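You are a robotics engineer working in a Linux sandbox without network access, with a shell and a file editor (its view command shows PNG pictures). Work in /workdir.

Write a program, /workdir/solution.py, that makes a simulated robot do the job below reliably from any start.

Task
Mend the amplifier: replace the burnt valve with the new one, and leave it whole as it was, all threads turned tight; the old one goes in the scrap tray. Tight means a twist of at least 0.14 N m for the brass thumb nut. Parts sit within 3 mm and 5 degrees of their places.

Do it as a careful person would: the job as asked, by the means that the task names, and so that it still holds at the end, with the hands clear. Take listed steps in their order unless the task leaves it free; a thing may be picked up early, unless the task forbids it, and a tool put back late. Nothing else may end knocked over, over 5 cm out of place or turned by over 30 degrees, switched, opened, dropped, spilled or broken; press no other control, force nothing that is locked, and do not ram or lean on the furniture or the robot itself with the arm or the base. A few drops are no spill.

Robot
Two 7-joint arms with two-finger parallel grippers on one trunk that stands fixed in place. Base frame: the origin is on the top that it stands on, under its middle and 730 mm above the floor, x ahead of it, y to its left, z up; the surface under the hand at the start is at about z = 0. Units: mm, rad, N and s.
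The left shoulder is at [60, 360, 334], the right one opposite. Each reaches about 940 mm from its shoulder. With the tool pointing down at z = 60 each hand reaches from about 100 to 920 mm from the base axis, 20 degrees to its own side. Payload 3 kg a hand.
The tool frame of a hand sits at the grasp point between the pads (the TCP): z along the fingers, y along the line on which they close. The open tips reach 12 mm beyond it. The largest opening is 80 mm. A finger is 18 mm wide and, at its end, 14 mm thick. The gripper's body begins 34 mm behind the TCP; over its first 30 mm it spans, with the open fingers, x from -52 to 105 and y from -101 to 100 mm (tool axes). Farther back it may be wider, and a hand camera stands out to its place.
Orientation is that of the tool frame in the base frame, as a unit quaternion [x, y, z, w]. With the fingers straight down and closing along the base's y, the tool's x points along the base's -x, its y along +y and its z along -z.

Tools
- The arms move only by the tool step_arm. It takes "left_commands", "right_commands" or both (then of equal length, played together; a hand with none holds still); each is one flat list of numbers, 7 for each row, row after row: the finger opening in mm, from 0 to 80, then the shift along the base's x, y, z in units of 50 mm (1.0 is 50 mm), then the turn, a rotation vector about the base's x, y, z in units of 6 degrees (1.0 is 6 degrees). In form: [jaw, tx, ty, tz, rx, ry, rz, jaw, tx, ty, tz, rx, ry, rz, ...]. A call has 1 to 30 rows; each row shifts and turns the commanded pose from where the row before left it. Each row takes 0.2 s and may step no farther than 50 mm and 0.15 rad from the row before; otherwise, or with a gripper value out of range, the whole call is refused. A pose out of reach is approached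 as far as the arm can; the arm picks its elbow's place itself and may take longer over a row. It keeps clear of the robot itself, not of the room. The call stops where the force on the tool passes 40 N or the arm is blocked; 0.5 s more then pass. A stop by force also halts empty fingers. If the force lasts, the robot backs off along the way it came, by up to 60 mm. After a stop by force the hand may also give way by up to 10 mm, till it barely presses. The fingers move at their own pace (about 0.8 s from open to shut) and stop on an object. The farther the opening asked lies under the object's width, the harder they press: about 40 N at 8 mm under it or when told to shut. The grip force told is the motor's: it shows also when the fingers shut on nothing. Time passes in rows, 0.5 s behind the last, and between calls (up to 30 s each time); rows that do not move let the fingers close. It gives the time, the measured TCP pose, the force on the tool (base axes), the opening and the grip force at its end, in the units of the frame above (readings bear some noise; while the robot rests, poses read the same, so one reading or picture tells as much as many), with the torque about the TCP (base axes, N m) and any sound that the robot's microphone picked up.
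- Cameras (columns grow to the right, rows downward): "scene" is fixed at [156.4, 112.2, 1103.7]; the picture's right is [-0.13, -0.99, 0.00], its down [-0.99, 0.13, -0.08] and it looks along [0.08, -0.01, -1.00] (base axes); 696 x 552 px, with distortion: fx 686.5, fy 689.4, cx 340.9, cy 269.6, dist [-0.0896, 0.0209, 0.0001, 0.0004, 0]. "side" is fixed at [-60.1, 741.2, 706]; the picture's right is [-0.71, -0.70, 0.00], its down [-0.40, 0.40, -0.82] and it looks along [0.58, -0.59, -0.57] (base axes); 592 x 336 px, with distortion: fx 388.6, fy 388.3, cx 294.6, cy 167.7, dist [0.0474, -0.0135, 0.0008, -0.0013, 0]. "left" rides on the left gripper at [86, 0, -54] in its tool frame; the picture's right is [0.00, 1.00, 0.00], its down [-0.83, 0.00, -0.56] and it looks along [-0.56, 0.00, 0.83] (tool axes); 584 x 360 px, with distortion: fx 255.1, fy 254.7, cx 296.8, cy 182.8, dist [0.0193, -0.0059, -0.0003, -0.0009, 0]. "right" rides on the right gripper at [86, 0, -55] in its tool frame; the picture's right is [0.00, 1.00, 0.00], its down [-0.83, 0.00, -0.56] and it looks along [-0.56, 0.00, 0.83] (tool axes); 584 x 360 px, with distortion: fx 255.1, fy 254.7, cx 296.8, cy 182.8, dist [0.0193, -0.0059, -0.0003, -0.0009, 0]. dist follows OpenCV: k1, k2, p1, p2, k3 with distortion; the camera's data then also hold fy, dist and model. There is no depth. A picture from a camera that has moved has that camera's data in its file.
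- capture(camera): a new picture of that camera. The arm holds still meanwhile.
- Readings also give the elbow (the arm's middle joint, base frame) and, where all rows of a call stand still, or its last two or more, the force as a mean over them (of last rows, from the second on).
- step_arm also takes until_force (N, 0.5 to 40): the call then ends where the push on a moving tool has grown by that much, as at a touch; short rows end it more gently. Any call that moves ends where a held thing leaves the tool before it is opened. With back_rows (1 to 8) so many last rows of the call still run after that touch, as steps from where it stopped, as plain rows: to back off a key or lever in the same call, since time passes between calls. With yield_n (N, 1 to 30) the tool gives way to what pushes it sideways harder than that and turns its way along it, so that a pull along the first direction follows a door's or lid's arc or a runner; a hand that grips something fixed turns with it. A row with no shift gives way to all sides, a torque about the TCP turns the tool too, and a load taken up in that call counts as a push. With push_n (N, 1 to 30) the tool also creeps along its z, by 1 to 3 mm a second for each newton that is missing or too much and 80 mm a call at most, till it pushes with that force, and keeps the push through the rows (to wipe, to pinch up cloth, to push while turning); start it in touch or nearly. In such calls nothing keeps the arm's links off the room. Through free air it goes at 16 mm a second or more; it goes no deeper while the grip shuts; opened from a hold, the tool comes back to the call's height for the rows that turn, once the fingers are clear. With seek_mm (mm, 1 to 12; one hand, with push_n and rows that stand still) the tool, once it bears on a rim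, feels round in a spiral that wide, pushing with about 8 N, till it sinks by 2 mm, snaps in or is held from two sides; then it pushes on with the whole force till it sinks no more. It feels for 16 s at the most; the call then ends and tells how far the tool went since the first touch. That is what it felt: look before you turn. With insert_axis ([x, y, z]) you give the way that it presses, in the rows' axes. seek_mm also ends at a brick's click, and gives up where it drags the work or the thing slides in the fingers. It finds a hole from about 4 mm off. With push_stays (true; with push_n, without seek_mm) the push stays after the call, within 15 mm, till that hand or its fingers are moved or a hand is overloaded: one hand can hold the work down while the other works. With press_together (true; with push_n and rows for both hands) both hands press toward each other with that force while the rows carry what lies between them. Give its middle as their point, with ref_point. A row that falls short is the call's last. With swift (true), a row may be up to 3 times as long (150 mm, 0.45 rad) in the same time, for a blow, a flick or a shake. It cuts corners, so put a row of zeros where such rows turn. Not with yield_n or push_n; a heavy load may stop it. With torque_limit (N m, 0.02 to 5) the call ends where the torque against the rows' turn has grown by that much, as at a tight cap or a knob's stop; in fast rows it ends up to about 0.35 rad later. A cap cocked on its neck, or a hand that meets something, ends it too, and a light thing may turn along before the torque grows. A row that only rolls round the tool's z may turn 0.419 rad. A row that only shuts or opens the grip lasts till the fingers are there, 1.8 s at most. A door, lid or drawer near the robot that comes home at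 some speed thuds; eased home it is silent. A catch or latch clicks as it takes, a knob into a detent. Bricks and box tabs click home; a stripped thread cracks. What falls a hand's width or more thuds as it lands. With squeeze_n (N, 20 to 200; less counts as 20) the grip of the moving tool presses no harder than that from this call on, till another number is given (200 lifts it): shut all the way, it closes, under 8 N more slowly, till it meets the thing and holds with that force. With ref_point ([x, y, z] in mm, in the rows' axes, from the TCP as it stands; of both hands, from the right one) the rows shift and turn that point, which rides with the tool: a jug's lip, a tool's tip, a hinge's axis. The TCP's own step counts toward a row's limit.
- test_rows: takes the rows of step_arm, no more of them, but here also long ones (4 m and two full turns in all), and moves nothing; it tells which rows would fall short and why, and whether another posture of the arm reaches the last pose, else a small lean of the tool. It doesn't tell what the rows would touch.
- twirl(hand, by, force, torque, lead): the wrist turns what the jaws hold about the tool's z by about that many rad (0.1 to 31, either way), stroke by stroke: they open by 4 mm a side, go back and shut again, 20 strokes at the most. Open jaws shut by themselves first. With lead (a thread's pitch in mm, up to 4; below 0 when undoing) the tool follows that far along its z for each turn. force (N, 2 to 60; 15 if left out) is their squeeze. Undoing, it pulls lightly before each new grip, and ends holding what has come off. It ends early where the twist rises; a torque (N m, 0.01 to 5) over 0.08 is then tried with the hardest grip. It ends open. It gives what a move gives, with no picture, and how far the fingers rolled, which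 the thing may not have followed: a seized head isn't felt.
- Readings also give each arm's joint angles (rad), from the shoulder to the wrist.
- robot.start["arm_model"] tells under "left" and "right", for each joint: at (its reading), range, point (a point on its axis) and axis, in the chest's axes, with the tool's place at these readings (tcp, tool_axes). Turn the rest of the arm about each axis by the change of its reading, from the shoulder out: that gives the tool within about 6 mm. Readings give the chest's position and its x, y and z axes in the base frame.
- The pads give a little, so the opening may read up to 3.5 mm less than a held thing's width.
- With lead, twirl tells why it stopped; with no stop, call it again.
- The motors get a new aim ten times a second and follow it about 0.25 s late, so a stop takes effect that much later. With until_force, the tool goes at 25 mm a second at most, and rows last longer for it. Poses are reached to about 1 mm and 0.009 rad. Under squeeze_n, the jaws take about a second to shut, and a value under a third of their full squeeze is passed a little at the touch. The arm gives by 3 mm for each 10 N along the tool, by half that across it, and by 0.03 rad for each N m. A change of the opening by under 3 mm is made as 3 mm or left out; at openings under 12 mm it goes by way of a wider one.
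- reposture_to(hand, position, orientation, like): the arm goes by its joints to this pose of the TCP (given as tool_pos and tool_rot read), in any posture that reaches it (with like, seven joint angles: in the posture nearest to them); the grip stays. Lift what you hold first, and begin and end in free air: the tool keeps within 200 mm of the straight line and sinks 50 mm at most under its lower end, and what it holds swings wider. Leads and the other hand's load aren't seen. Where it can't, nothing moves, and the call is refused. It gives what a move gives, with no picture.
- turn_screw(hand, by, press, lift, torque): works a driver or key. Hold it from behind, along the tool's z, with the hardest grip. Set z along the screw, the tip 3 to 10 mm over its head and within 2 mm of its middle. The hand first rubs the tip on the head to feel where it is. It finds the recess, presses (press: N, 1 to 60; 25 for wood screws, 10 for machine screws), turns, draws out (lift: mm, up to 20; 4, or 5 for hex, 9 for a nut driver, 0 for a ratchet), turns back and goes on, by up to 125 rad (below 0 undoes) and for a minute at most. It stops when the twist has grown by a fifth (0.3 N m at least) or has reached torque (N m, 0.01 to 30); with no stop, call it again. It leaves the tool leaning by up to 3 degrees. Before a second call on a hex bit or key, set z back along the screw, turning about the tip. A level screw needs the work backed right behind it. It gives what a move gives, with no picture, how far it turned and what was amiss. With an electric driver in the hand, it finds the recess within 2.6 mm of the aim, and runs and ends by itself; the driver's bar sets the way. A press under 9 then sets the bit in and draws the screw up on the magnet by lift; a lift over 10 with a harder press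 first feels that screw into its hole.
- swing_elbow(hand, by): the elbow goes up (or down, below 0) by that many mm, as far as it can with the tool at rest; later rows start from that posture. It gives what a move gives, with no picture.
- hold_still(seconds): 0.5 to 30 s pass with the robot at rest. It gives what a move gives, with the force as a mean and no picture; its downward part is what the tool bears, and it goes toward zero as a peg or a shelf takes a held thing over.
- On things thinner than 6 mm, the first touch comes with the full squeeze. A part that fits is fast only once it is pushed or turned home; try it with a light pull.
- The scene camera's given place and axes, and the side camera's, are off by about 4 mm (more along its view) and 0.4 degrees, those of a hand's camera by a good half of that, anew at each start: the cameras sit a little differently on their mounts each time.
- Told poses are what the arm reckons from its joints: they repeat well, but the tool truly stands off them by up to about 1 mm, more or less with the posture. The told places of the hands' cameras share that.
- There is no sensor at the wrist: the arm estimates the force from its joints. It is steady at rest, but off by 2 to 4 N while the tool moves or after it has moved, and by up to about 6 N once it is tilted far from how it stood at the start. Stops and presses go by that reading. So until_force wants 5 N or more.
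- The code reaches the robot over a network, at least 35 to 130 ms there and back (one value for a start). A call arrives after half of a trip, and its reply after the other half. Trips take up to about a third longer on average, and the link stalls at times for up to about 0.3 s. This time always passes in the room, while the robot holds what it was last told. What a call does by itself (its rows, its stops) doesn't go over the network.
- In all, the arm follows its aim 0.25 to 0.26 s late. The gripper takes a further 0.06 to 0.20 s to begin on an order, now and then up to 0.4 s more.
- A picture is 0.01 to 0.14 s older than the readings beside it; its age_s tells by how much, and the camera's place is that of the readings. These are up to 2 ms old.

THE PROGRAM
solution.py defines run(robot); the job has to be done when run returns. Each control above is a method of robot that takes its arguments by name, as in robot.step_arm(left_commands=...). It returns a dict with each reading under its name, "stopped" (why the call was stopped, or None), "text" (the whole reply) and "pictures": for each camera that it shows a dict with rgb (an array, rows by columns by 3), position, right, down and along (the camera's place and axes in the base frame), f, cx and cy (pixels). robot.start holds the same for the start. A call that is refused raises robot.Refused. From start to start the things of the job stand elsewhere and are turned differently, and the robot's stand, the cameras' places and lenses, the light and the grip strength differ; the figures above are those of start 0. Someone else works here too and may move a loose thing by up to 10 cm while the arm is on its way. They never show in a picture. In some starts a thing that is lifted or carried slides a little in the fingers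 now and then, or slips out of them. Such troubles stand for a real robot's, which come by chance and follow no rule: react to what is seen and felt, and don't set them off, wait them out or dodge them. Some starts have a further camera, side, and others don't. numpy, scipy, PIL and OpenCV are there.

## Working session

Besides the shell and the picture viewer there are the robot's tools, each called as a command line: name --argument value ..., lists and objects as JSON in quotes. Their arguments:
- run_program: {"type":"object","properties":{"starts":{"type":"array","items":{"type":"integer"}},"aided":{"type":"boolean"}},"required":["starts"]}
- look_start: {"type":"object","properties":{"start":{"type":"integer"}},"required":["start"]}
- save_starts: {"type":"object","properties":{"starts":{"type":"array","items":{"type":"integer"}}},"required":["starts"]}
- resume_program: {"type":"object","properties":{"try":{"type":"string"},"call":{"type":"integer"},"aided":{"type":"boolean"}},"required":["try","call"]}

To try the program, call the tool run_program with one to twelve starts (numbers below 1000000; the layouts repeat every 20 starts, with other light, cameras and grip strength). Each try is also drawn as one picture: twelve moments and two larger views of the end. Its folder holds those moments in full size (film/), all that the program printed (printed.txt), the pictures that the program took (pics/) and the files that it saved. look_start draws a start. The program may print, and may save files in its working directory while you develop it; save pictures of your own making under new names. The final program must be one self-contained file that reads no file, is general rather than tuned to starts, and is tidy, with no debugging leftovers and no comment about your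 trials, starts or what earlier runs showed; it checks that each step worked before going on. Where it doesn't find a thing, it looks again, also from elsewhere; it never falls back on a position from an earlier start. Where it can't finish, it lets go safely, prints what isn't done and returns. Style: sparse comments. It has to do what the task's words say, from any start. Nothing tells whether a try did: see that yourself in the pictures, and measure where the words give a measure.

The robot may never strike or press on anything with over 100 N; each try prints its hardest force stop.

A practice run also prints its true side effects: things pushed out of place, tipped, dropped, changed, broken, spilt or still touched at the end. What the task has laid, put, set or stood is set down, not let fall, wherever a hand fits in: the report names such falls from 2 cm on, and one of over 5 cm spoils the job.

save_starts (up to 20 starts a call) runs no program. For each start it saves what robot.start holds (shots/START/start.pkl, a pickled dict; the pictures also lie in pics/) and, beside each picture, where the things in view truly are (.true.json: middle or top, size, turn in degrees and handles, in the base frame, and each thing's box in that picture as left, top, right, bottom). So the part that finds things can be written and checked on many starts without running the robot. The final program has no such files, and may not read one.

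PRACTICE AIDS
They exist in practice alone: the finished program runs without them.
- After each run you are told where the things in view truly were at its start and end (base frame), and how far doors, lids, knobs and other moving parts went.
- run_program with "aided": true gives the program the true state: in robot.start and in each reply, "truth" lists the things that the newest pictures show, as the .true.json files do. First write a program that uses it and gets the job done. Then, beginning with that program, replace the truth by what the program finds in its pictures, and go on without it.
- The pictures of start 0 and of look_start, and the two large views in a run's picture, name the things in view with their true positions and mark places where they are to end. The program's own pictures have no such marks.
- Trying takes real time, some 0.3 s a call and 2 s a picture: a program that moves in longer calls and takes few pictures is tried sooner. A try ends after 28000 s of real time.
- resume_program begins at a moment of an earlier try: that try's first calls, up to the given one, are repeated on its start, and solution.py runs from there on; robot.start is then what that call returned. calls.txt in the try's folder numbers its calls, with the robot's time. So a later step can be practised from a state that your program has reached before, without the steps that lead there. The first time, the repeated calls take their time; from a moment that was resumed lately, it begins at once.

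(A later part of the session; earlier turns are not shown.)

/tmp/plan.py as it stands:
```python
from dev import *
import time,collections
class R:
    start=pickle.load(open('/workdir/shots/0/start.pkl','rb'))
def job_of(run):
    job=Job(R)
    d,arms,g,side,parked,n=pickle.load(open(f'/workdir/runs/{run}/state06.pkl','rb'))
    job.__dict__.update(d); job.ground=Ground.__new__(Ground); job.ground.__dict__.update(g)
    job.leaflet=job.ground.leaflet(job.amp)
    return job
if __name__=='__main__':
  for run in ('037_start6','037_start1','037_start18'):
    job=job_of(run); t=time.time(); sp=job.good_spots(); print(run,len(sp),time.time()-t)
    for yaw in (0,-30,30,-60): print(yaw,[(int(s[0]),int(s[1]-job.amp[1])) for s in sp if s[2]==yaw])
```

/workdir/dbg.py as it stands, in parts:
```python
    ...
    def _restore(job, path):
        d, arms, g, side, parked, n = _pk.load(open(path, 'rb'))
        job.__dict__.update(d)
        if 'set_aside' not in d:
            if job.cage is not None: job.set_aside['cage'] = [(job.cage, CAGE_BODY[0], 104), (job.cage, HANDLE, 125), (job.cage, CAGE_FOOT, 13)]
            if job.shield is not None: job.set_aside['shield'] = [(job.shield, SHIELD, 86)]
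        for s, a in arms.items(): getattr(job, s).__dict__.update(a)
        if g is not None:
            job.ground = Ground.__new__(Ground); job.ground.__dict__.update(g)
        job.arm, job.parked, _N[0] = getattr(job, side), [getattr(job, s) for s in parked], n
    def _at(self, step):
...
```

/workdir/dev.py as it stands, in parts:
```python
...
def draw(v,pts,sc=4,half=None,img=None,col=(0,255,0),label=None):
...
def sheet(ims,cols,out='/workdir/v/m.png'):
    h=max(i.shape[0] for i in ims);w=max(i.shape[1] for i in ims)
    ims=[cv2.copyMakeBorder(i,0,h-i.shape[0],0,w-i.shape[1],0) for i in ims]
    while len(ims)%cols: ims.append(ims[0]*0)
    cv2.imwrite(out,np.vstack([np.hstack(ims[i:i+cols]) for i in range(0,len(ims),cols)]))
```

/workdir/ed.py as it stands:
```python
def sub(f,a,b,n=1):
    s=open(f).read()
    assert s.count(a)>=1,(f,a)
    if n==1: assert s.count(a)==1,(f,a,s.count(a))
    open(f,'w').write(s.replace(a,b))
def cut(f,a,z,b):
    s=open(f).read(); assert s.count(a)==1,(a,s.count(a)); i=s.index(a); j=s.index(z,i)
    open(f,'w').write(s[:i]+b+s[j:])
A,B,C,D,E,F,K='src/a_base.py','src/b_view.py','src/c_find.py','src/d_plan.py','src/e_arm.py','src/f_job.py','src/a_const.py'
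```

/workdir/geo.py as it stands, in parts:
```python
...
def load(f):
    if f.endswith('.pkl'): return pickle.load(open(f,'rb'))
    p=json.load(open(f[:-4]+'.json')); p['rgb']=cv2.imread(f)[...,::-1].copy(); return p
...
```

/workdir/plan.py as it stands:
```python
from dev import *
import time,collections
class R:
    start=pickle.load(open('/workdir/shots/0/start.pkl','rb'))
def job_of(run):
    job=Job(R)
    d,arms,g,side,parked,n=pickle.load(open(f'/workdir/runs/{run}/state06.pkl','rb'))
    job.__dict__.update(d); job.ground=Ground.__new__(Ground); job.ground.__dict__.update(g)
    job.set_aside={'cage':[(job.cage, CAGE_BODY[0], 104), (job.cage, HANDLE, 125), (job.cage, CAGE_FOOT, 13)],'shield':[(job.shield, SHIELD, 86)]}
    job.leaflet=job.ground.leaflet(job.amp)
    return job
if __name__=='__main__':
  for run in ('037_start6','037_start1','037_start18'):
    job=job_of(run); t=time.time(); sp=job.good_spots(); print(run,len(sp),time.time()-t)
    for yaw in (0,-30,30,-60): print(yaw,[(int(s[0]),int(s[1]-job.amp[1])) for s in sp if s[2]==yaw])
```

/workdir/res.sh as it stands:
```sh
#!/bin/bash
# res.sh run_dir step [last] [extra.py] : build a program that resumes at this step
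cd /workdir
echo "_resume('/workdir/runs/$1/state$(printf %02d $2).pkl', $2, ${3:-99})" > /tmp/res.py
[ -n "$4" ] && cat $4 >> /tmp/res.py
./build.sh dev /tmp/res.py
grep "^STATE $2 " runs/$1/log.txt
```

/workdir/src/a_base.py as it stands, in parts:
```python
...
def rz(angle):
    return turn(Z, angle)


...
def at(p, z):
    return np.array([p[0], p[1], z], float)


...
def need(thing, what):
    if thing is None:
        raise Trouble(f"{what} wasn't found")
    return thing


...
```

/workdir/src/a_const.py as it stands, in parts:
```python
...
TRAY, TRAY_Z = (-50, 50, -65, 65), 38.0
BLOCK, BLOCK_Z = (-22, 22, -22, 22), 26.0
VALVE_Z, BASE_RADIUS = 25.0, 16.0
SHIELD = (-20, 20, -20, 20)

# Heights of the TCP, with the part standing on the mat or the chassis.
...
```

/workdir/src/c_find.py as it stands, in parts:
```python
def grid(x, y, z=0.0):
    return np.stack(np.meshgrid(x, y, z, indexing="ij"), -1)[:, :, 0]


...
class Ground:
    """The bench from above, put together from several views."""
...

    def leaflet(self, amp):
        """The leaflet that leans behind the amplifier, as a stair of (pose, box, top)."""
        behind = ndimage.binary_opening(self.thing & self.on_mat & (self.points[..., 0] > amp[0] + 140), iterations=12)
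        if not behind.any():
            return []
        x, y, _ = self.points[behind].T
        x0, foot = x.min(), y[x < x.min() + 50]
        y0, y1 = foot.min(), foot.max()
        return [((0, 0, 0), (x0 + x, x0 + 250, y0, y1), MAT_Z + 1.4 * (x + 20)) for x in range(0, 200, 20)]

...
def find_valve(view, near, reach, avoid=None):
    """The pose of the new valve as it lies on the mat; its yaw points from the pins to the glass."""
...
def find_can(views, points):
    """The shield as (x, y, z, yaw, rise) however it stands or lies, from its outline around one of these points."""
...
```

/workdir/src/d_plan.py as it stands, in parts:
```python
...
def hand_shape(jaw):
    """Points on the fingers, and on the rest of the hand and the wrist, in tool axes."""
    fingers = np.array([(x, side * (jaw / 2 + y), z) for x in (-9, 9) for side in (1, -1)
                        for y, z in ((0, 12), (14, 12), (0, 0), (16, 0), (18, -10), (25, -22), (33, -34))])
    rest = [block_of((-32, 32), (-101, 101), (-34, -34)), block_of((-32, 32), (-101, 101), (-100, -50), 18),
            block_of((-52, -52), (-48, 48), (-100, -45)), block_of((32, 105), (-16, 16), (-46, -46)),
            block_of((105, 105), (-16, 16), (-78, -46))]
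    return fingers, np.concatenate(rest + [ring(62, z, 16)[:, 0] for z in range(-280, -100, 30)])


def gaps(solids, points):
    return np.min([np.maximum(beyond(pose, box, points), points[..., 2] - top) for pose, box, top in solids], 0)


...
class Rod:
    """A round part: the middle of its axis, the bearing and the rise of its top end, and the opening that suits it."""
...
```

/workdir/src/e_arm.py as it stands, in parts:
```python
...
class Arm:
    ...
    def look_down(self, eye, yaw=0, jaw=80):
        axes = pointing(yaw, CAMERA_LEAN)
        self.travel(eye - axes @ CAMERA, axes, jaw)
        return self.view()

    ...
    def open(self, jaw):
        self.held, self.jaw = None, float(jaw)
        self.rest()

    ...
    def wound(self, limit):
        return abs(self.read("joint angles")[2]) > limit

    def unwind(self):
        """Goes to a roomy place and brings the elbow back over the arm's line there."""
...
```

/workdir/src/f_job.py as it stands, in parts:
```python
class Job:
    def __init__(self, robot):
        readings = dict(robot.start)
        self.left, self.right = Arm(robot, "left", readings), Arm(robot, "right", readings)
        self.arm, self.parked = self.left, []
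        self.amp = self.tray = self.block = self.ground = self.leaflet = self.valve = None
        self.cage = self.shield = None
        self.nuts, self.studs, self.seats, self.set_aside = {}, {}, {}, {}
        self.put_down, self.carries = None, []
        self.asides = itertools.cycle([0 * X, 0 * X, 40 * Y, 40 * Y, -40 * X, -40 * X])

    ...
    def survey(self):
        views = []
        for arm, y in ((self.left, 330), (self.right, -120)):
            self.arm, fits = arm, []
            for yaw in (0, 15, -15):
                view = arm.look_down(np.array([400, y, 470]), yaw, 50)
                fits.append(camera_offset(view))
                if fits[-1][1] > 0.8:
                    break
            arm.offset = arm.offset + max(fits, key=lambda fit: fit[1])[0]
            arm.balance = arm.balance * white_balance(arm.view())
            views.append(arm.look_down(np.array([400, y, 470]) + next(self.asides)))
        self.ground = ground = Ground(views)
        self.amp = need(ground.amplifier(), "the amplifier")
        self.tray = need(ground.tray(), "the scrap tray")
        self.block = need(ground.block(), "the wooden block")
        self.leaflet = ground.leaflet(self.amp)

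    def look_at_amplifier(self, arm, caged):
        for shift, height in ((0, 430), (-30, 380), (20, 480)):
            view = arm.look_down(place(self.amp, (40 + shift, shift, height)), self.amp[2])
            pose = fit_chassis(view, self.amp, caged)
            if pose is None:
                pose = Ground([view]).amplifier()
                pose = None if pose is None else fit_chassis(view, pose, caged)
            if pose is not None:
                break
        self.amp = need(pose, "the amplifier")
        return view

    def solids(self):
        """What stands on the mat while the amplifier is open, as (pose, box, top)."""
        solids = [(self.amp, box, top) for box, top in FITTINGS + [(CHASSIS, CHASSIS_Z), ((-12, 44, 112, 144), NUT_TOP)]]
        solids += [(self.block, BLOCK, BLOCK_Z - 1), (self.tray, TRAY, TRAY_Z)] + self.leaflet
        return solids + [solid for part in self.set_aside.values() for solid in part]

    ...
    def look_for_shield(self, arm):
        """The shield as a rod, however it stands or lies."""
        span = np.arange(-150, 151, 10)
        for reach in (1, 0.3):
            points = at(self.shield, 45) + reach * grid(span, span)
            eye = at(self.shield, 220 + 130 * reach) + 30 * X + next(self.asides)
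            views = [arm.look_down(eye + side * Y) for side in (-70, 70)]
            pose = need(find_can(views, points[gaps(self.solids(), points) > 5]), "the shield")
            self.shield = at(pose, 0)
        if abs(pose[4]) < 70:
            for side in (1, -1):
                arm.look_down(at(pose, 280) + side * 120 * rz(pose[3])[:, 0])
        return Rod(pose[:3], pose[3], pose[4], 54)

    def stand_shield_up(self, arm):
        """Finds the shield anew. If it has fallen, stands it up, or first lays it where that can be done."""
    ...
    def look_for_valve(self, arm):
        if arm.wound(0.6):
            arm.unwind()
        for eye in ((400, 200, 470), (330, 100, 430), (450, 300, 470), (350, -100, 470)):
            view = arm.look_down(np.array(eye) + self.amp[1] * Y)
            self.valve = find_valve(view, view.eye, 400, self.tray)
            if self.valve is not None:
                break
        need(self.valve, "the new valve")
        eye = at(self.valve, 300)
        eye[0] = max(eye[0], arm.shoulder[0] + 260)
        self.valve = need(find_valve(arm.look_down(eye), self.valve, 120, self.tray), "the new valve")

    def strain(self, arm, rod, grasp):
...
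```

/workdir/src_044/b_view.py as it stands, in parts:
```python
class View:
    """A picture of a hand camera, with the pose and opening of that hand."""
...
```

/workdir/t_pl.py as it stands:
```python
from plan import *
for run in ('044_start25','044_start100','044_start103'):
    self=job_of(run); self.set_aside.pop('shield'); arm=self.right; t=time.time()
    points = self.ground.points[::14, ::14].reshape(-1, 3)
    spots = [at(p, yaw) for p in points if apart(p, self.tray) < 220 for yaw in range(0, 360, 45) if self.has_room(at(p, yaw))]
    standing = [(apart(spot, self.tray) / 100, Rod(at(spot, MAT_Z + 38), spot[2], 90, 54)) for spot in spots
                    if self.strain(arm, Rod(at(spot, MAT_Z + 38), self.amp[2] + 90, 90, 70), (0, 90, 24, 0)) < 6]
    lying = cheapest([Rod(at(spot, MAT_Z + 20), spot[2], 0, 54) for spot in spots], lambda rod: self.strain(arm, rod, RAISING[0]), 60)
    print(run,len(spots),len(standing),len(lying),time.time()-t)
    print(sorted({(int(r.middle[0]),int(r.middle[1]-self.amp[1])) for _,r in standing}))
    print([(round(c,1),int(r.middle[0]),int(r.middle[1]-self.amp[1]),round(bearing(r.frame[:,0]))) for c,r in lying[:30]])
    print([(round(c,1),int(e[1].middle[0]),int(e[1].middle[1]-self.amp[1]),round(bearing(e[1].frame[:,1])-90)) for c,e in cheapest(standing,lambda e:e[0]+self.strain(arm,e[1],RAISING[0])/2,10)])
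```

```bash
cd /workdir && sed -E 's/ T \[[^]]*\]//; s/ +/ /g; s/\[ /[/g; s/ \]/]/g' runs/045_start25/log.txt | grep -v " PIC " | sed -n '16,90p' | cut -c1-260
```

```text
!!! TROUBLE ("the shield wasn't found",) ['attempt', 'put_on_shield', 'take_shield', 'need']
288 427.4 r attempt/recover/open at [401.6 -109.9 126.] F [-1.7 0.5 0.2] op 68.0 0.0 j [0.23 0.05 0.39 2.65 -0.04 0.44 -0.92] 
289 428.4 r attempt/recover at [401.6 -110.2 186.3] F [0. 0.8 -0.2] op 68.0 0.0 j [0.24 -0.13 0.4 2.64 0.09 0.62 -1.01] 
290 430.8 r look_down/travel/fly at [401.6 -110.4 265.8] F [0.2 0. -2.5] op 68.0 0.0 j [0.27 -0.3 0.36 2.57 0.15 0.87 -1.06] 
291 434.0 r look_down/travel/fly at [473.1 -180.5 266.6] F [-0.5 -1.1 -1.2] op 80.0 0.1 j [0.05 0.13 0.29 2.05 0.15 1.53 0.3] 
292 434.8 r look_down/travel/fly at [472.8 -180.5 256.4] F [0. -1.8 1.1] op 80.0 0.0 j [0.05 0.15 0.29 2.06 0.15 1.5 0.29] 
 TRUTH [('valve shield', [311.0, -111.0, 50.0], -92.0, 49)]
294 435.6 r look_down/travel/fly at [472.7 -180.7 265.9] F [1. -2.6 -2.2] op 80.0 0.1 j [0.05 0.13 0.29 2.05 0.15 1.52 0.29] 
295 437.1 r look_down/travel/fly at [472.8 -39.5 265.9] F [0.2 -1.6 -0.6] op 80.0 0.0 j [0.2 0.32 0.38 1.83 0.2 1.52 0.53] 
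296 438.0 r look_down/travel/fly at [473.2 -40.7 256.2] F [0.1 -1. 0.5] op 80.0 0.1 j [0.2 0.33 0.38 1.84 0.2 1.5 0.53] 
 = find_can [313.12 -111.5 51.5 180. 36.25] <- []
298 439.7 r look_down/travel/fly at [473.2 -40.2 266.4] F [-1.1 -0.5 -2.9] op 80.0 0.1 j [0.2 0.32 0.38 1.83 0.2 1.52 0.53] 
299 441.0 r look_down/travel/fly at [383.4 -181.6 266.] F [1. 0.8 0.1] op 80.0 0.0 j [0.08 -0.12 0.3 2.35 0.25 1.47 0.28] 
300 442.2 r look_down/travel/fly at [383.9 -180.8 165.7] F [-0.4 -0.8 0.2] op 80.0 0.1 j [0.09 0.08 0.31 2.43 0.21 1.21 0.27] 
302 443.4 r look_down/travel/fly at [384.2 -181.6 265.9] F [-0.4 -1.5 -1.8] op 80.0 0.1 j [0.09 -0.12 0.3 2.35 0.24 1.47 0.28] 
303 445.6 r look_down/travel/fly at [384.4 -42.3 265.9] F [0.1 -0.1 -1.4] op 80.0 0.0 j [0.22 0.09 0.43 2.12 0.31 1.44 0.53] 
304 446.7 r look_down/travel/fly at [383.8 -41.8 166.3] F [0.2 -1.1 1.4] op 80.0 0.1 j [0.19 0.27 0.47 2.2 0.25 1.2 0.52] 
 = find_can [313.12 -111.12 49.75 180. 42.5] <- []
306 450.4 r look_down/travel/fly at [384.1 -40.7 266.1] F [0.8 -1.9 -1.1] op 80.0 0.1 j [0.17 0.1 0.48 2.12 0.3 1.43 0.53] 
307 451.7 r look_down/travel/fly at [233.1 -111.9 266.] F [1.3 0.4 -1.9] op 80.0 0.0 j [0.24 -0.44 0.47 2.63 0.53 1.45 0.41] 
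308 452.7 r look_down/travel/fly at [234.1 -110.7 186.6] F [0.7 -0.2 0.7] op 80.0 0.0 j [0.23 -0.25 0.53 2.71 0.54 1.2 0.38] 
310 453.8 r look_down/travel/fly at [233.7 -111. 266.] F [-1.2 -0.6 -2.1] op 80.0 0.1 j [0.25 -0.44 0.46 2.63 0.52 1.45 0.41] 
311 455.6 r look_down/travel/fly at [474.3 -111.3 266.1] F [-1.5 -1. -1.8] op 80.0 0.0 j [0.1 0.22 0.36 1.95 0.18 1.52 0.42] 
312 456.5 r look_down/travel/fly at [474.2 -111.4 186.4] F [-1.1 -1.7 0.] op 80.0 0.0 j [0.11 0.33 0.35 2.02 0.16 1.34 0.4] 
314 457.6 r unwind/travel/fly at [473.4 -110.7 266.4] F [-0.3 -1. -3.8] op 80.0 0.1 j [0.1 0.21 0.36 1.96 0.19 1.51 0.41] 
315 459.7 r unwind/travel/fly at [480.1 -360.6 399.4] F [-0.6 0.5 -1.6] op 80.0 0.0 j [-0.14 -0.43 0.13 2.34 0.06 1.24 -0.05] 
316 461.3 r plan_carry/park/fly at [379.4 -520.1 440.4] F [1.1 -0.1 0.4] op 80.0 0.1 j [-0.28 -0.65 -0.15 2.4 -0.09 1.39 -0.38] 
 = plan_carry None <- []
 = reaches True <- []
 = plan_carry (<<run_path>.Arm object at 0x7fd4522465d0>, (0, 20, 17, 5, 0), <<run_path>.Rod object at 0x7fd4514d0650>) <- []
318 466.6 r stand_shield_up/travel/fly at [341.6 -316.4 352.1] F [0.7 -1. -0.2] op 54.3 0.1 j [0.3 -0.9 -0.12 2.77 -0.1 1.27 -1.32] 
319 469.8 r stand_shield_up/travel/fly at [303.2 -112. 265.] F [1.4 -0.7 0.5] op 54.3 0.0 j [1. -0.36 -0.32 2.59 0.16 1.2 -2.5] 
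320 471.2 r stand_shield_up/travel/fly at [302. -112.4 115.8] F [0. 0.9 0.9] op 54.3 0.2 j [1.04 0.01 -0.33 2.68 0.37 0.79 -2.74] 
321 473.7 r put_on_shield/stand_shield_up/approach {'until_force': 9} at [302.7 -111.6 65.7] F [0.1 -1.1 2.] op 54.3 0.0 j [1.02 0.18 -0.28 2.66 0.52 0.68 -2.86] 
322 475.1 r stand_shield_up/take/grip {'squeeze_n': 30} at [302.4 -110.9 65.4] F [-0.6 -1.5 2.2] op 39.2 27.9 j [1.02 0.18 -0.28 2.66 0.52 0.66 -2.86] 
323 477.0 r attempt/put_on_shield/stand_shield_up at [302.5 -111.1 170.5] F [-0.1 -0.7 -1.8] op 39.2 27.7 j [0.99 -0.15 -0.3 2.67 0.26 0.93 -2.63] 
324 480.2 r stand_shield_up/set_rod_down/fly at [435.1 -201.4 120.7] F [-0.6 -0.3 1.1] op 39.2 27.6 j [0.72 0.03 -0.32 2.71 0.01 0.41 -1.18] 
325 483.6 r stand_shield_up/set_rod_down/fly at [565.9 -293. 69.5] F [-0.1 -1. -0.2] op 39.2 27.9 j [0.64 0.57 -0.53 2.07 0.39 0.97 -0.15] 
326 484.3 r stand_shield_up/set_rod_down/fly at [566.8 -292.6 58.9] F [1. -1. 0.] op 39.2 28.0 j [0.63 0.59 -0.52 2.06 0.41 0.95 -0.16] 
327 485.1 r set_rod_down/g/touch at [566.8 -292.6 59.] F [0.9 -1. -0.1] op 39.2 28.1 j [0.63 0.59 -0.52 2.06 0.41 0.95 -0.16] 
328 486.9 r set_rod_down/g/touch {'until_force': 5.5} at [566.4 -291.9 36.1] F [0. -1. 0.3] op 39.2 27.4 j [0.61 0.64 -0.48 2.05 0.43 0.92 -0.17] ['stopped in row 6 (right hand): the force on the tool changed by as much as was asked; the commanded pose now l']
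 = touch 36.1 <- []
329 488.1 r stand_shield_up/set_rod_down/open at [566.5 -293. 36.] F [0.6 -0.4 -1.1] op 56.2 0.1 j [0.61 0.64 -0.48 2.05 0.43 0.92 -0.17] 
330 489.1 r put_on_shield/stand_shield_up/set_rod_down at [566.1 -292.1 95.3] F [0.4 -1.9 -1.7] op 56.2 0.0 j [0.64 0.5 -0.54 2.08 0.35 1. -0.12] 
331 490.4 r look_down/travel/fly at [566.5 -292.3 266.4] F [0.8 -0.1 -2.2] op 56.2 0.0 j [0.69 0.19 -0.6 1.99 0.14 1.34 0.03] 
332 491.5 r look_down/travel/fly at [594.9 -307.6 267.4] F [0.3 -0.5 -1.5] op 80.0 0.1 j [0.64 0.39 -0.63 1.75 0.23 1.56 -0.08] ['the right wrist leant on something, up to 94 N', 'hardest press of base, trunk or arm so far: 69 N', 'stopped in row 2 (right hand
!!! TROUBLE ('the right arm was stopped',) ['attempt', 'put_on_shield', 'stand_shield_up', 'look_for_shield', 'look_down', 'travel', 'fly', 'check']
333 492.2 r attempt/recover/open at [595. -307.6 267.3] F [0.3 -0.6 -1.4] op 80.0 0.0 j [0.64 0.39 -0.63 1.75 0.23 1.56 -0.08] ['the right wrist leant on something, up to 39 N', 'hardest press of base, trunk or arm so far: 69 N']
334 493.1 r attempt/recover at [591.9 -307.8 270.3] F [0.1 -0.8 1.1] op 80.0 0.1 j [0.64 0.38 -0.63 1.75 0.22 1.57 -0.08] ['the right wrist leant on something, up to 46 N', 'hardest press of base, trunk or arm so far: 69 N', 'stopped in row 2 (right hand): the
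!!! TROUBLE ('the right arm was stopped',) ['attempt', 'recover', 'check']
335 496.4 r look_down/travel/fly at [578.2 -307.9 271.] F [0.3 0.1 0.1] op 80.0 0.0 j [0.65 0.34 -0.64 1.8 0.2 1.57 -0.07] ['the right wrist leant on something, up to 88 N', 'hardest press of base, trunk or arm so far: 72 N', 'stopped in row 1 (right hand): th
!!! TROUBLE ('the right arm was stopped',) ['attempt', 'put_on_shield', 'stand_shield_up', 'look_for_shield', 'look_down', 'travel', 'fly', 'check']
336 497.1 r attempt/recover/open at [578.3 -307.9 271.2] F [0.3 0. -0.1] op 80.0 0.1 j [0.65 0.34 -0.64 1.8 0.2 1.57 -0.07] ['hardest press of base, trunk or arm so far: 72 N']
337 498.1 r attempt/recover at [577.8 -307.9 331.3] F [-0.2 -0.2 -0.4] op 80.0 0.2 j [0.65 0.28 -0.64 1.72 0.17 1.7 -0.04] ['hardest press of base, trunk or arm so far: 72 N']
338 501.2 r look_down/travel/fly at [578.4 -340.2 293.6] F [0.1 0.3 -1.4] op 80.0 0.1 j [0.59 0.36 -0.64 1.73 0.17 1.68 -0.11] ['the right wrist leant on something, up to 79 N', 'hardest press of base, trunk or arm so far: 72 N', 'stopped in row 2 (right hand)
!!! TROUBLE ('the right arm was stopped',) ['attempt', 'put_on_shield', 'stand_shield_up', 'look_for_shield', 'look_down', 'travel', 'fly', 'check']
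339 502.0 r attempt/recover/open at [578.3 -339.6 293.8] F [-0.7 0.8 -0.5] op 80.0 0.1 j [0.59 0.36 -0.64 1.73 0.17 1.68 -0.11] ['the right wrist leant on something, up to 10 N', 'hardest press of base, trunk or arm so far: 72 N']
340 503.0 r attempt/recover at [578.8 -339.1 353.5] F [0.6 -1.1 -2.2] op 80.0 0.1 j [0.58 0.32 -0.64 1.62 0.14 1.81 -0.09] ['hardest press of base, trunk or arm so far: 72 N']
341 505.6 r look_down/travel/fly at [579.2 -339.4 350.9] F [0.2 0.3 -0.3] op 80.0 0.1 j [0.58 0.32 -0.63 1.62 0.14 1.81 -0.1] ['the right wrist leant on something, up to 21 N', 'hardest press of base, trunk or arm so far: 72 N', 'stopped in row 2 (right hand):
!!! TROUBLE ('the right arm was stopped',) ['attempt', 'put_on_shield', 'stand_shield_up', 'look_for_shield', 'look_down', 'travel', 'fly', 'check']
342 506.3 r attempt/recover/open at [579.2 -339.4 350.9] F [0. 0.2 -0.3] op 80.0 0.0 j [0.58 0.32 -0.63 1.62 0.14 1.81 -0.1] ['the right wrist leant on something, up to 7 N', 'hardest press of base, trunk or arm so far: 72 N']
343 507.1 r attempt/recover at [578. -339.2 352.] F [0. -1.1 -1.7] op 80.0 0.2 j [0.58 0.32 -0.63 1.62 0.14 1.82 -0.1] ['the right wrist leant on something, up to 35 N', 'hardest press of base, trunk or arm so far: 72 N', 'stopped in row 2 (right hand): the ar
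!!! TROUBLE ('the right arm was stopped',) ['attempt', 'recover', 'check']
344 509.5 r look_down/travel/fly at [578.6 -339.1 351.] F [-0.9 -1.7 -1.] op 80.0 0.2 j [0.58 0.32 -0.63 1.62 0.14 1.81 -0.1] ['the right wrist leant on something, up to 40 N', 'hardest press of base, trunk or arm so far: 72 N', 'stopped in row 2 (right hand):
!!! TROUBLE ('the right arm was stopped',) ['attempt', 'put_on_shield', 'stand_shield_up', 'look_for_shield', 'look_down', 'travel', 'fly', 'check']
345 510.3 r attempt/recover/open at [578.5 -339. 351.1] F [-0.9 -1.5 -1.] op 80.0 0.2 j [0.58 0.32 -0.63 1.62 0.14 1.81 -0.1] ['the right wrist leant on something, up to 9 N', 'hardest press of base, trunk or arm so far: 72 N']
346 511.1 r attempt/recover at [575.5 -339.2 355.] F [-0.3 -1.1 -1.4] op 80.0 0.1 j [0.58 0.31 -0.63 1.62 0.14 1.83 -0.1] ['the right wrist leant on something, up to 41 N', 'hardest press of base, trunk or arm so far: 72 N', 'stopped in row 2 (right hand): the
!!! TROUBLE ('the right arm was stopped',) ['attempt', 'recover', 'check']
347 513.6 r look_down/travel/fly at [577.5 -339.6 351.9] F [-0.7 -1.3 0.8] op 80.0 0.1 j [0.58 0.32 -0.63 1.62 0.14 1.82 -0.1] ['the right wrist leant on something, up to 26 N', 'hardest press of base, trunk or arm so far: 72 N', 'stopped in row 2 (right hand)
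!!! TROUBLE ('the right arm was stopped',) ['attempt', 'put_on_shield', 'stand_shield_up', 'look_for_shield', 'look_down', 'travel', 'fly', 'check']
348 514.4 r attempt/recover/open at [577.2 -339.6 352.2] F [-0.8 -1.1 0.7] op 80.0 0.1 j [0.57 0.32 -0.63 1.62 0.14 1.82 -0.1] ['the right wrist leant on something, up to 16 N', 'hardest press of base, trunk or arm so far: 72 N']
349 515.3 r attempt/recover at [574.4 -339.6 354.9] F [0.8 -1.5 0.9] op 80.0 0.1 j [0.57 0.32 -0.63 1.62 0.14 1.84 -0.1] ['the right wrist leant on something, up to 50 N', 'hardest press of base, trunk or arm so far: 72 N', 'stopped in row 2 (right hand): the 
!!! TROUBLE ('the right arm was stopped',) ['attempt', 'recover', 'check']
350 517.7 r look_down/travel/fly at [574.7 -339.2 354.6] F [0.8 -1.7 0.2] op 80.0 0.0 j [0.57 0.32 -0.63 1.62 0.14 1.84 -0.1] ['the right wrist leant on something, up to 41 N', 'hardest press of base, trunk or arm so far: 72 N', 'stopped in row 2 (right hand):
!!! TROUBLE ('the right arm was stopped',) ['attempt', 'put_on_shield', 'stand_shield_up', 'look_for_shield', 'look_down', 'travel', 'fly', 'check']
```

View /workdir/runs/045_start25/film.png

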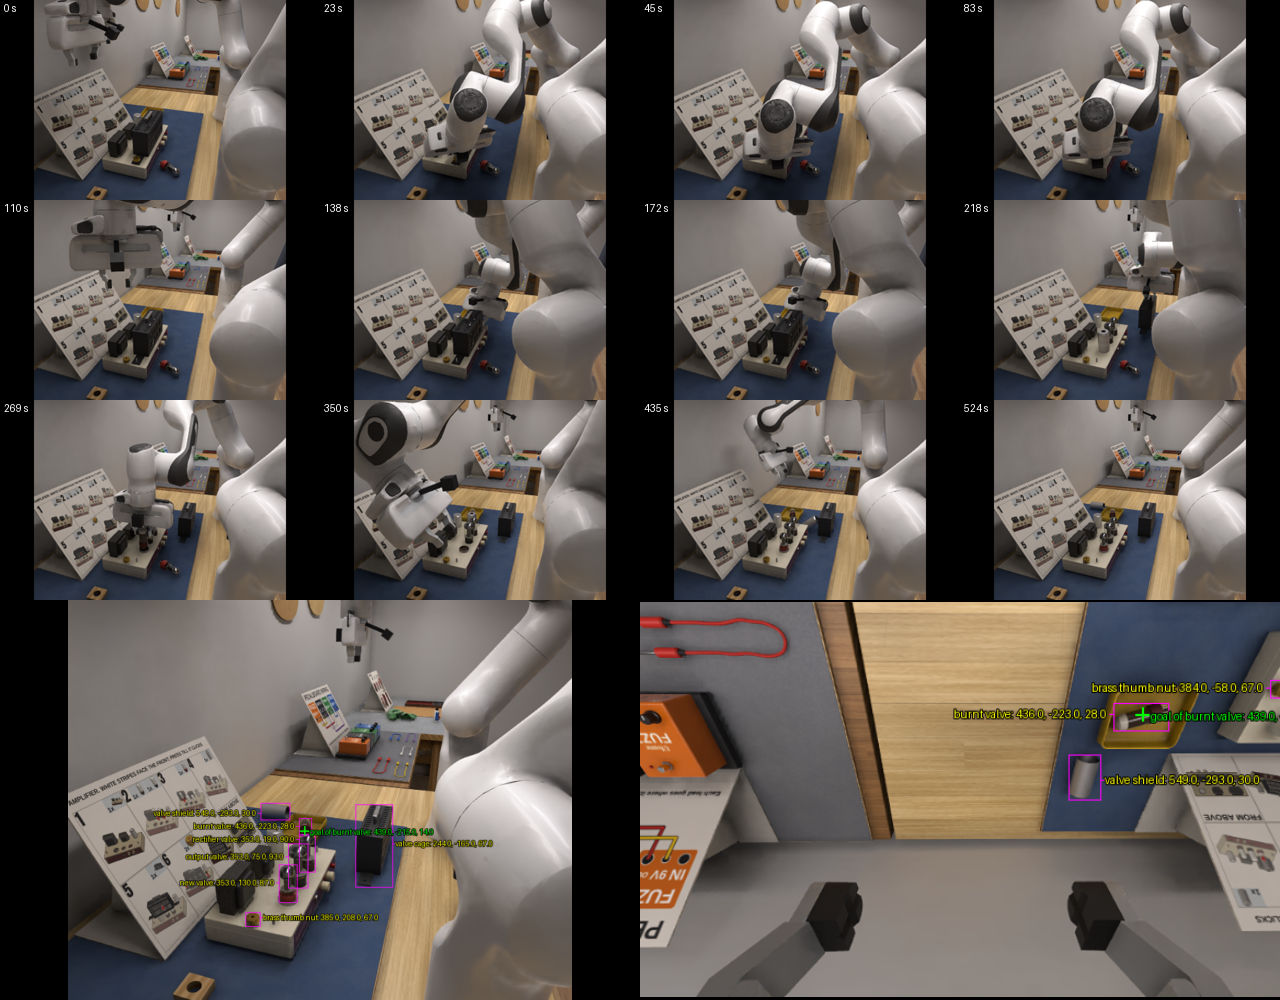

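```bash
cd /workdir && python - <<'E'
from plan import *
for r in sorted(glob.glob('runs/044*'))+sorted(glob.glob('runs/037*')):
    try: j=job_of(r[5:])
    except Exception as e: continue
    p=j.ground.points[j.ground.on_mat]; print(r[5:],p[:,0].min(),p[:,0].max(),round(p[:,1].min()-j.amp[1]),round(p[:,1].max()-j.amp[1]),end=' | ')
ims=[]
for s in (0,3,5,11):
    d=pickle.load(open(f'shots/{s}/start.pkl','rb')); p=d['pictures']['scene']
    v=View(p,np.array([0,0,5000.]),np.eye(3),80,np.zeros(3),np.ones(3))
    pts=np.array([(x,y,0) for x in (700,730,760) for y in range(-500,600,20)])
    ims.append(draw(v,pts,sc=2,half=(330,60)))
sheet(ims,1)
E
```

```text
044_start100 182.0 696.0 -414 414 | 044_start103 180.0 696.0 -416 416 | 044_start104 180.0 698.0 -416 412 | 044_start107 180.0 696.0 -415 415 | 044_start109 180.0 698.0 -414 414 | 044_start111 180.0 694.0 -416 414 | 044_start114 182.0 698.0 -415 415 | 044_start21 182.0 696.0 -415 415 | 044_start22 180.0 700.0 -415 413 | 044_start25 184.0 698.0 -414 414 | 044_start27 180.0 696.0 -415 413 | 044_start39 180.0 698.0 -413 413 | 037_start1 180.0 696.0 -415 417 | 037_start10 180.0 696.0 -416 414 | 037_start12 180.0 698.0 -415 415 | 037_start13 176.0 696.0 -415 415 | 037_start15 178.0 696.0 -414 414 | 037_start16 180.0 694.0 -413 411 | 037_start18 180.0 696.0 -415 411 | 037_start19 180.0 694.0 -415 413 | 037_start2 180.0 698.0 -415 415 | 037_start5 182.0 696.0 -416 414 | 037_start6 180.0 698.0 -418 414 | 037_start8 178.0 698.0 -416 414 | 
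```

View /workdir/v/m.png

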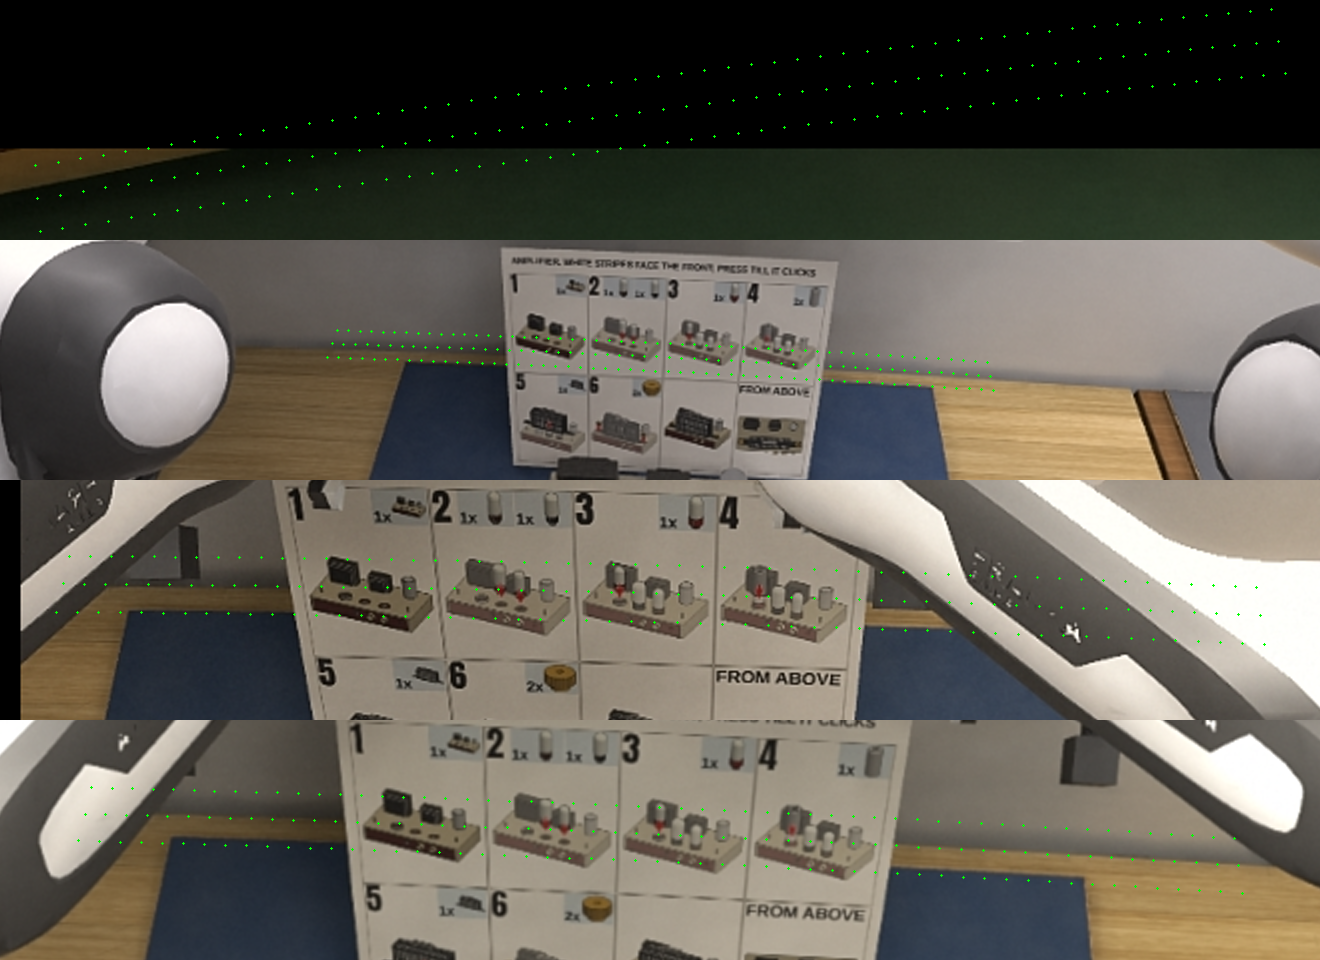

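```bash
cd /workdir && python - <<'E'
from ed import *
sub(D,"for z in range(-280, -100, 30)","for z in range(-250, -100, 30)")
sub(C,'''    def leaflet(self, amp):''','''    def far_edge(self):
        return self.points[self.on_mat, 0].max()

    def leaflet(self, amp):''')
sub(F,'''        solids += [(self.block, BLOCK, BLOCK_Z - 1), (self.tray, TRAY, TRAY_Z)] + self.leaflet
''','''        solids += [(self.block, BLOCK, BLOCK_Z - 1), (self.tray, TRAY, TRAY_Z), (self.wall * X, WALL, 2000)] + self.leaflet
''')
sub(K,"SHIELD = (-20, 20, -20, 20)\n","SHIELD, WALL = (-20, 20, -20, 20), (0, 1000, -2000, 2000)\n")
sub(F,"self.leaflet = ground.leaflet(self.amp)","self.leaflet, self.wall = ground.leaflet(self.amp), ground.far_edge()")
sub(F,"self.ground = self.leaflet = self.valve = None\n        self.cage = self.shield = None","self.ground = self.leaflet = self.wall = None\n        self.cage = self.shield = self.valve = None")
sub(F,'''    def look_at_amplifier(self, arm, caged):''','''    def roomy(self, eye):
        """The nearest place for the camera at which the wrist is clear of the trunk and the wall."""
        return np.array([np.clip(eye[0], 320, self.wall - 235), *eye[1:]])

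    def look_at_amplifier(self, arm, caged):''')
sub(F,'''        eye = at(self.valve, 300)
        eye[0] = max(eye[0], arm.shoulder[0] + 260)
        self.valve = need(find_valve(arm.look_down(eye), self.valve, 120, self.tray), "the new valve")
''','''        view = arm.look_down(self.roomy(at(self.valve, 300)))
        self.valve = need(find_valve(view, self.valve, 120, self.tray), "the new valve")
''')
cut(F,"        span = np.arange(-150, 151, 10)\n","        return Rod(pose[:3]",'''        span = np.arange(-150, 151, 10)
        if arm.wound(0.4):
            arm.unwind()
        for reach in (1, 0.3):
            points = at(self.shield, 45) + reach * grid(span, span)
            eye = self.roomy(at(self.shield, 330 + 60 * reach) + 30 * X + next(self.asides))
            views = [arm.look_down(eye + side * Y) for side in (-70, 70)]
            pose = need(find_can(views, points[gaps(self.solids(), points) > 5]), "the shield")
            self.shield = at(pose, 0)
        if abs(pose[4]) < 70:
            for side in (1, -1):
                arm.look_down(self.roomy(at(pose, 290) + side * 200 * rz(pose[3])[:, 0]))
''')
sub(F,"90, 70), (0, 90, 24, 0)) < 6]","90, 70), (0, 90, 24, 0)) < 8]")
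sub('dbg.py',"            job.ground = Ground.__new__(Ground); job.ground.__dict__.update(g)\n","            job.ground = Ground.__new__(Ground); job.ground.__dict__.update(g); job.wall = job.ground.far_edge()\n")
sub('plan.py',"    job.leaflet=","    job.wall=job.ground.far_edge(); job.leaflet=")
E
sed -i 's/0)) < 6\]/0)) < 8]/' t_pl.py;  python t_pl.py | sed 's/np.float64//g' | cut -c1-400; python plan.py | grep start; ./res.sh 044_start25 7 8
```

```text
044_start25 112 38 7 1.5320591926574707
[(548, -366), (548, -338), (548, -310), (548, -282), (576, -338), (576, -310), (576, -282)]
[((5.0), 576, -338, -90), ((5.0), 548, -338, -90), ((5.1), 576, -310, -90), ((5.1), 548, -310, -90), ((5.3), 632, -310, -135), ((5.4), 632, -282, -135), ((11.2), 324, -338, -90)]
[((3.5), 548, -282, 90), ((3.5), 548, -310, 90), ((3.6), 548, -338, 90), ((3.7), 576, -310, 45), ((3.7), 576, -338, 45), ((3.8), 576, -282, 90), ((3.8), 576, -310, 90), ((3.9), 576, -338, 90)]
044_start100 148 56 8 1.4036121368408203
[(548, -360), (548, -332), (548, -304), (548, -276), (576, -360), (576, -332), (576, -304), (576, -276)]
[((5.1), 576, -360, -90), ((5.1), 548, -360, -90), ((5.1), 576, -332, -90), ((5.1), 548, -332, -90), ((5.1), 576, -304, -90), ((5.1), 548, -304, -90), ((5.4), 632, -332, -135), ((9.1), 352, -360, -90)]
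[((3.4), 548, -304, 45), ((3.5), 548, -332, 45), ((3.5), 548, -276, 90), ((3.5), 548, -304, 90), ((3.6), 548, -332, 90), ((3.7), 576, -304, 45), ((3.7), 576, -332, 45), ((3.8), 548, -360, 90), ((3.8), 576, -276, 90), ((3.8), 576, -304, 90)]
044_start103 104 34 5 1.1678647994995117
[(520, -315), (520, -287), (548, -315), (548, -287), (576, -315), (576, -287)]
[((4.4), 268, -371, 0), ((5.0), 548, -315, -90), ((5.3), 632, -287, -135), ((9.1), 324, -343, -90), ((10.3), 324, -315, -90)]
[((3.3), 520, -287, 90), ((3.3), 520, -315, 90), ((3.5), 548, -315, 45), ((3.6), 548, -287, 90), ((3.6), 548, -315, 90), ((3.7), 576, -315, 45), ((3.9), 576, -287, 90)]
037_start6 75 0.6224985122680664
1485 solution.py
STATE 7 call 275Traceback (most recent call last):
  File "/workdir/plan.py", line 15, in <module>
    for yaw in (0,-30,30,-60): print(yaw,[(int(s[0]),int(s[1]-job.amp[1])) for s in sp if s[2]==yaw])
                                                                                          ~^^^
IndexError: tuple index out of range
```

resume_program --try "044_start25" --call 275 --aided true

```text
start 25: the program ran to its end; ended at 635 s after 155 calls; force stops 0; side effects: none; picture: runs/046_start25/film.png
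truly, at the start (base frame, mm): valve cage middle [352.0, 75.0, 117.0], turned -90.0 degrees; new valve middle [255.0, 154.0, 25.0], turned 155.0 degrees; output valve middle [352.0, 75.0, 93.0], turned -90.0 degrees; rectifier valve middle [352.0, 19.0, 90.0], turned -90.0 degrees; valve shield middle [352.0, 131.0, 98.0], turned -90.0 degrees; brass thumb nut middle [352.0, 199.0, 70.0], turned -90.0 degrees; brass thumb nut middle [352.0, -49.0, 70.0], turned -90.0 degrees; scrap tray top [439.0, -215.0, 14.0], turned -90.0 degrees; leaflet middle [604.0, 75.0, 143.0], turned -90.0 degrees; amplifier chassis middle [385.0, 75.0, 66.0], turned -90.0 degrees; blue job board middle [440.0, 75.0, 13.0], turned -90.0 degrees; scrap tray middle [439.0, -215.0, 24.0], turned -90.0 degrees
truly, at the end (base frame, mm): valve cage middle [244.0, -165.0, 67.0], turned -90.0 degrees; new valve middle [353.0, 130.0, 87.0], turned -91.0 degrees; output valve middle [353.0, 75.0, 93.0], turned -90.0 degrees; rectifier valve middle [353.0, 19.0, 90.0], turned -90.0 degrees; valve shield middle [353.0, 131.0, 98.0], turned -179.0 degrees; brass thumb nut middle [385.0, 208.0, 67.0], turned 33.0 degrees; brass thumb nut middle [384.0, -58.0, 67.0], turned 101.0 degrees; burnt valve middle [436.0, -223.0, 28.0], turned -156.0 degrees; scrap tray top [439.0, -215.0, 14.0], turned -90.0 degrees
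! 287 ['put_on_shield', 'take_shield'] the shield wasn't found
! 356 ['put_on_shield', 'stand_shield_up'] the fingers missed the shield
```

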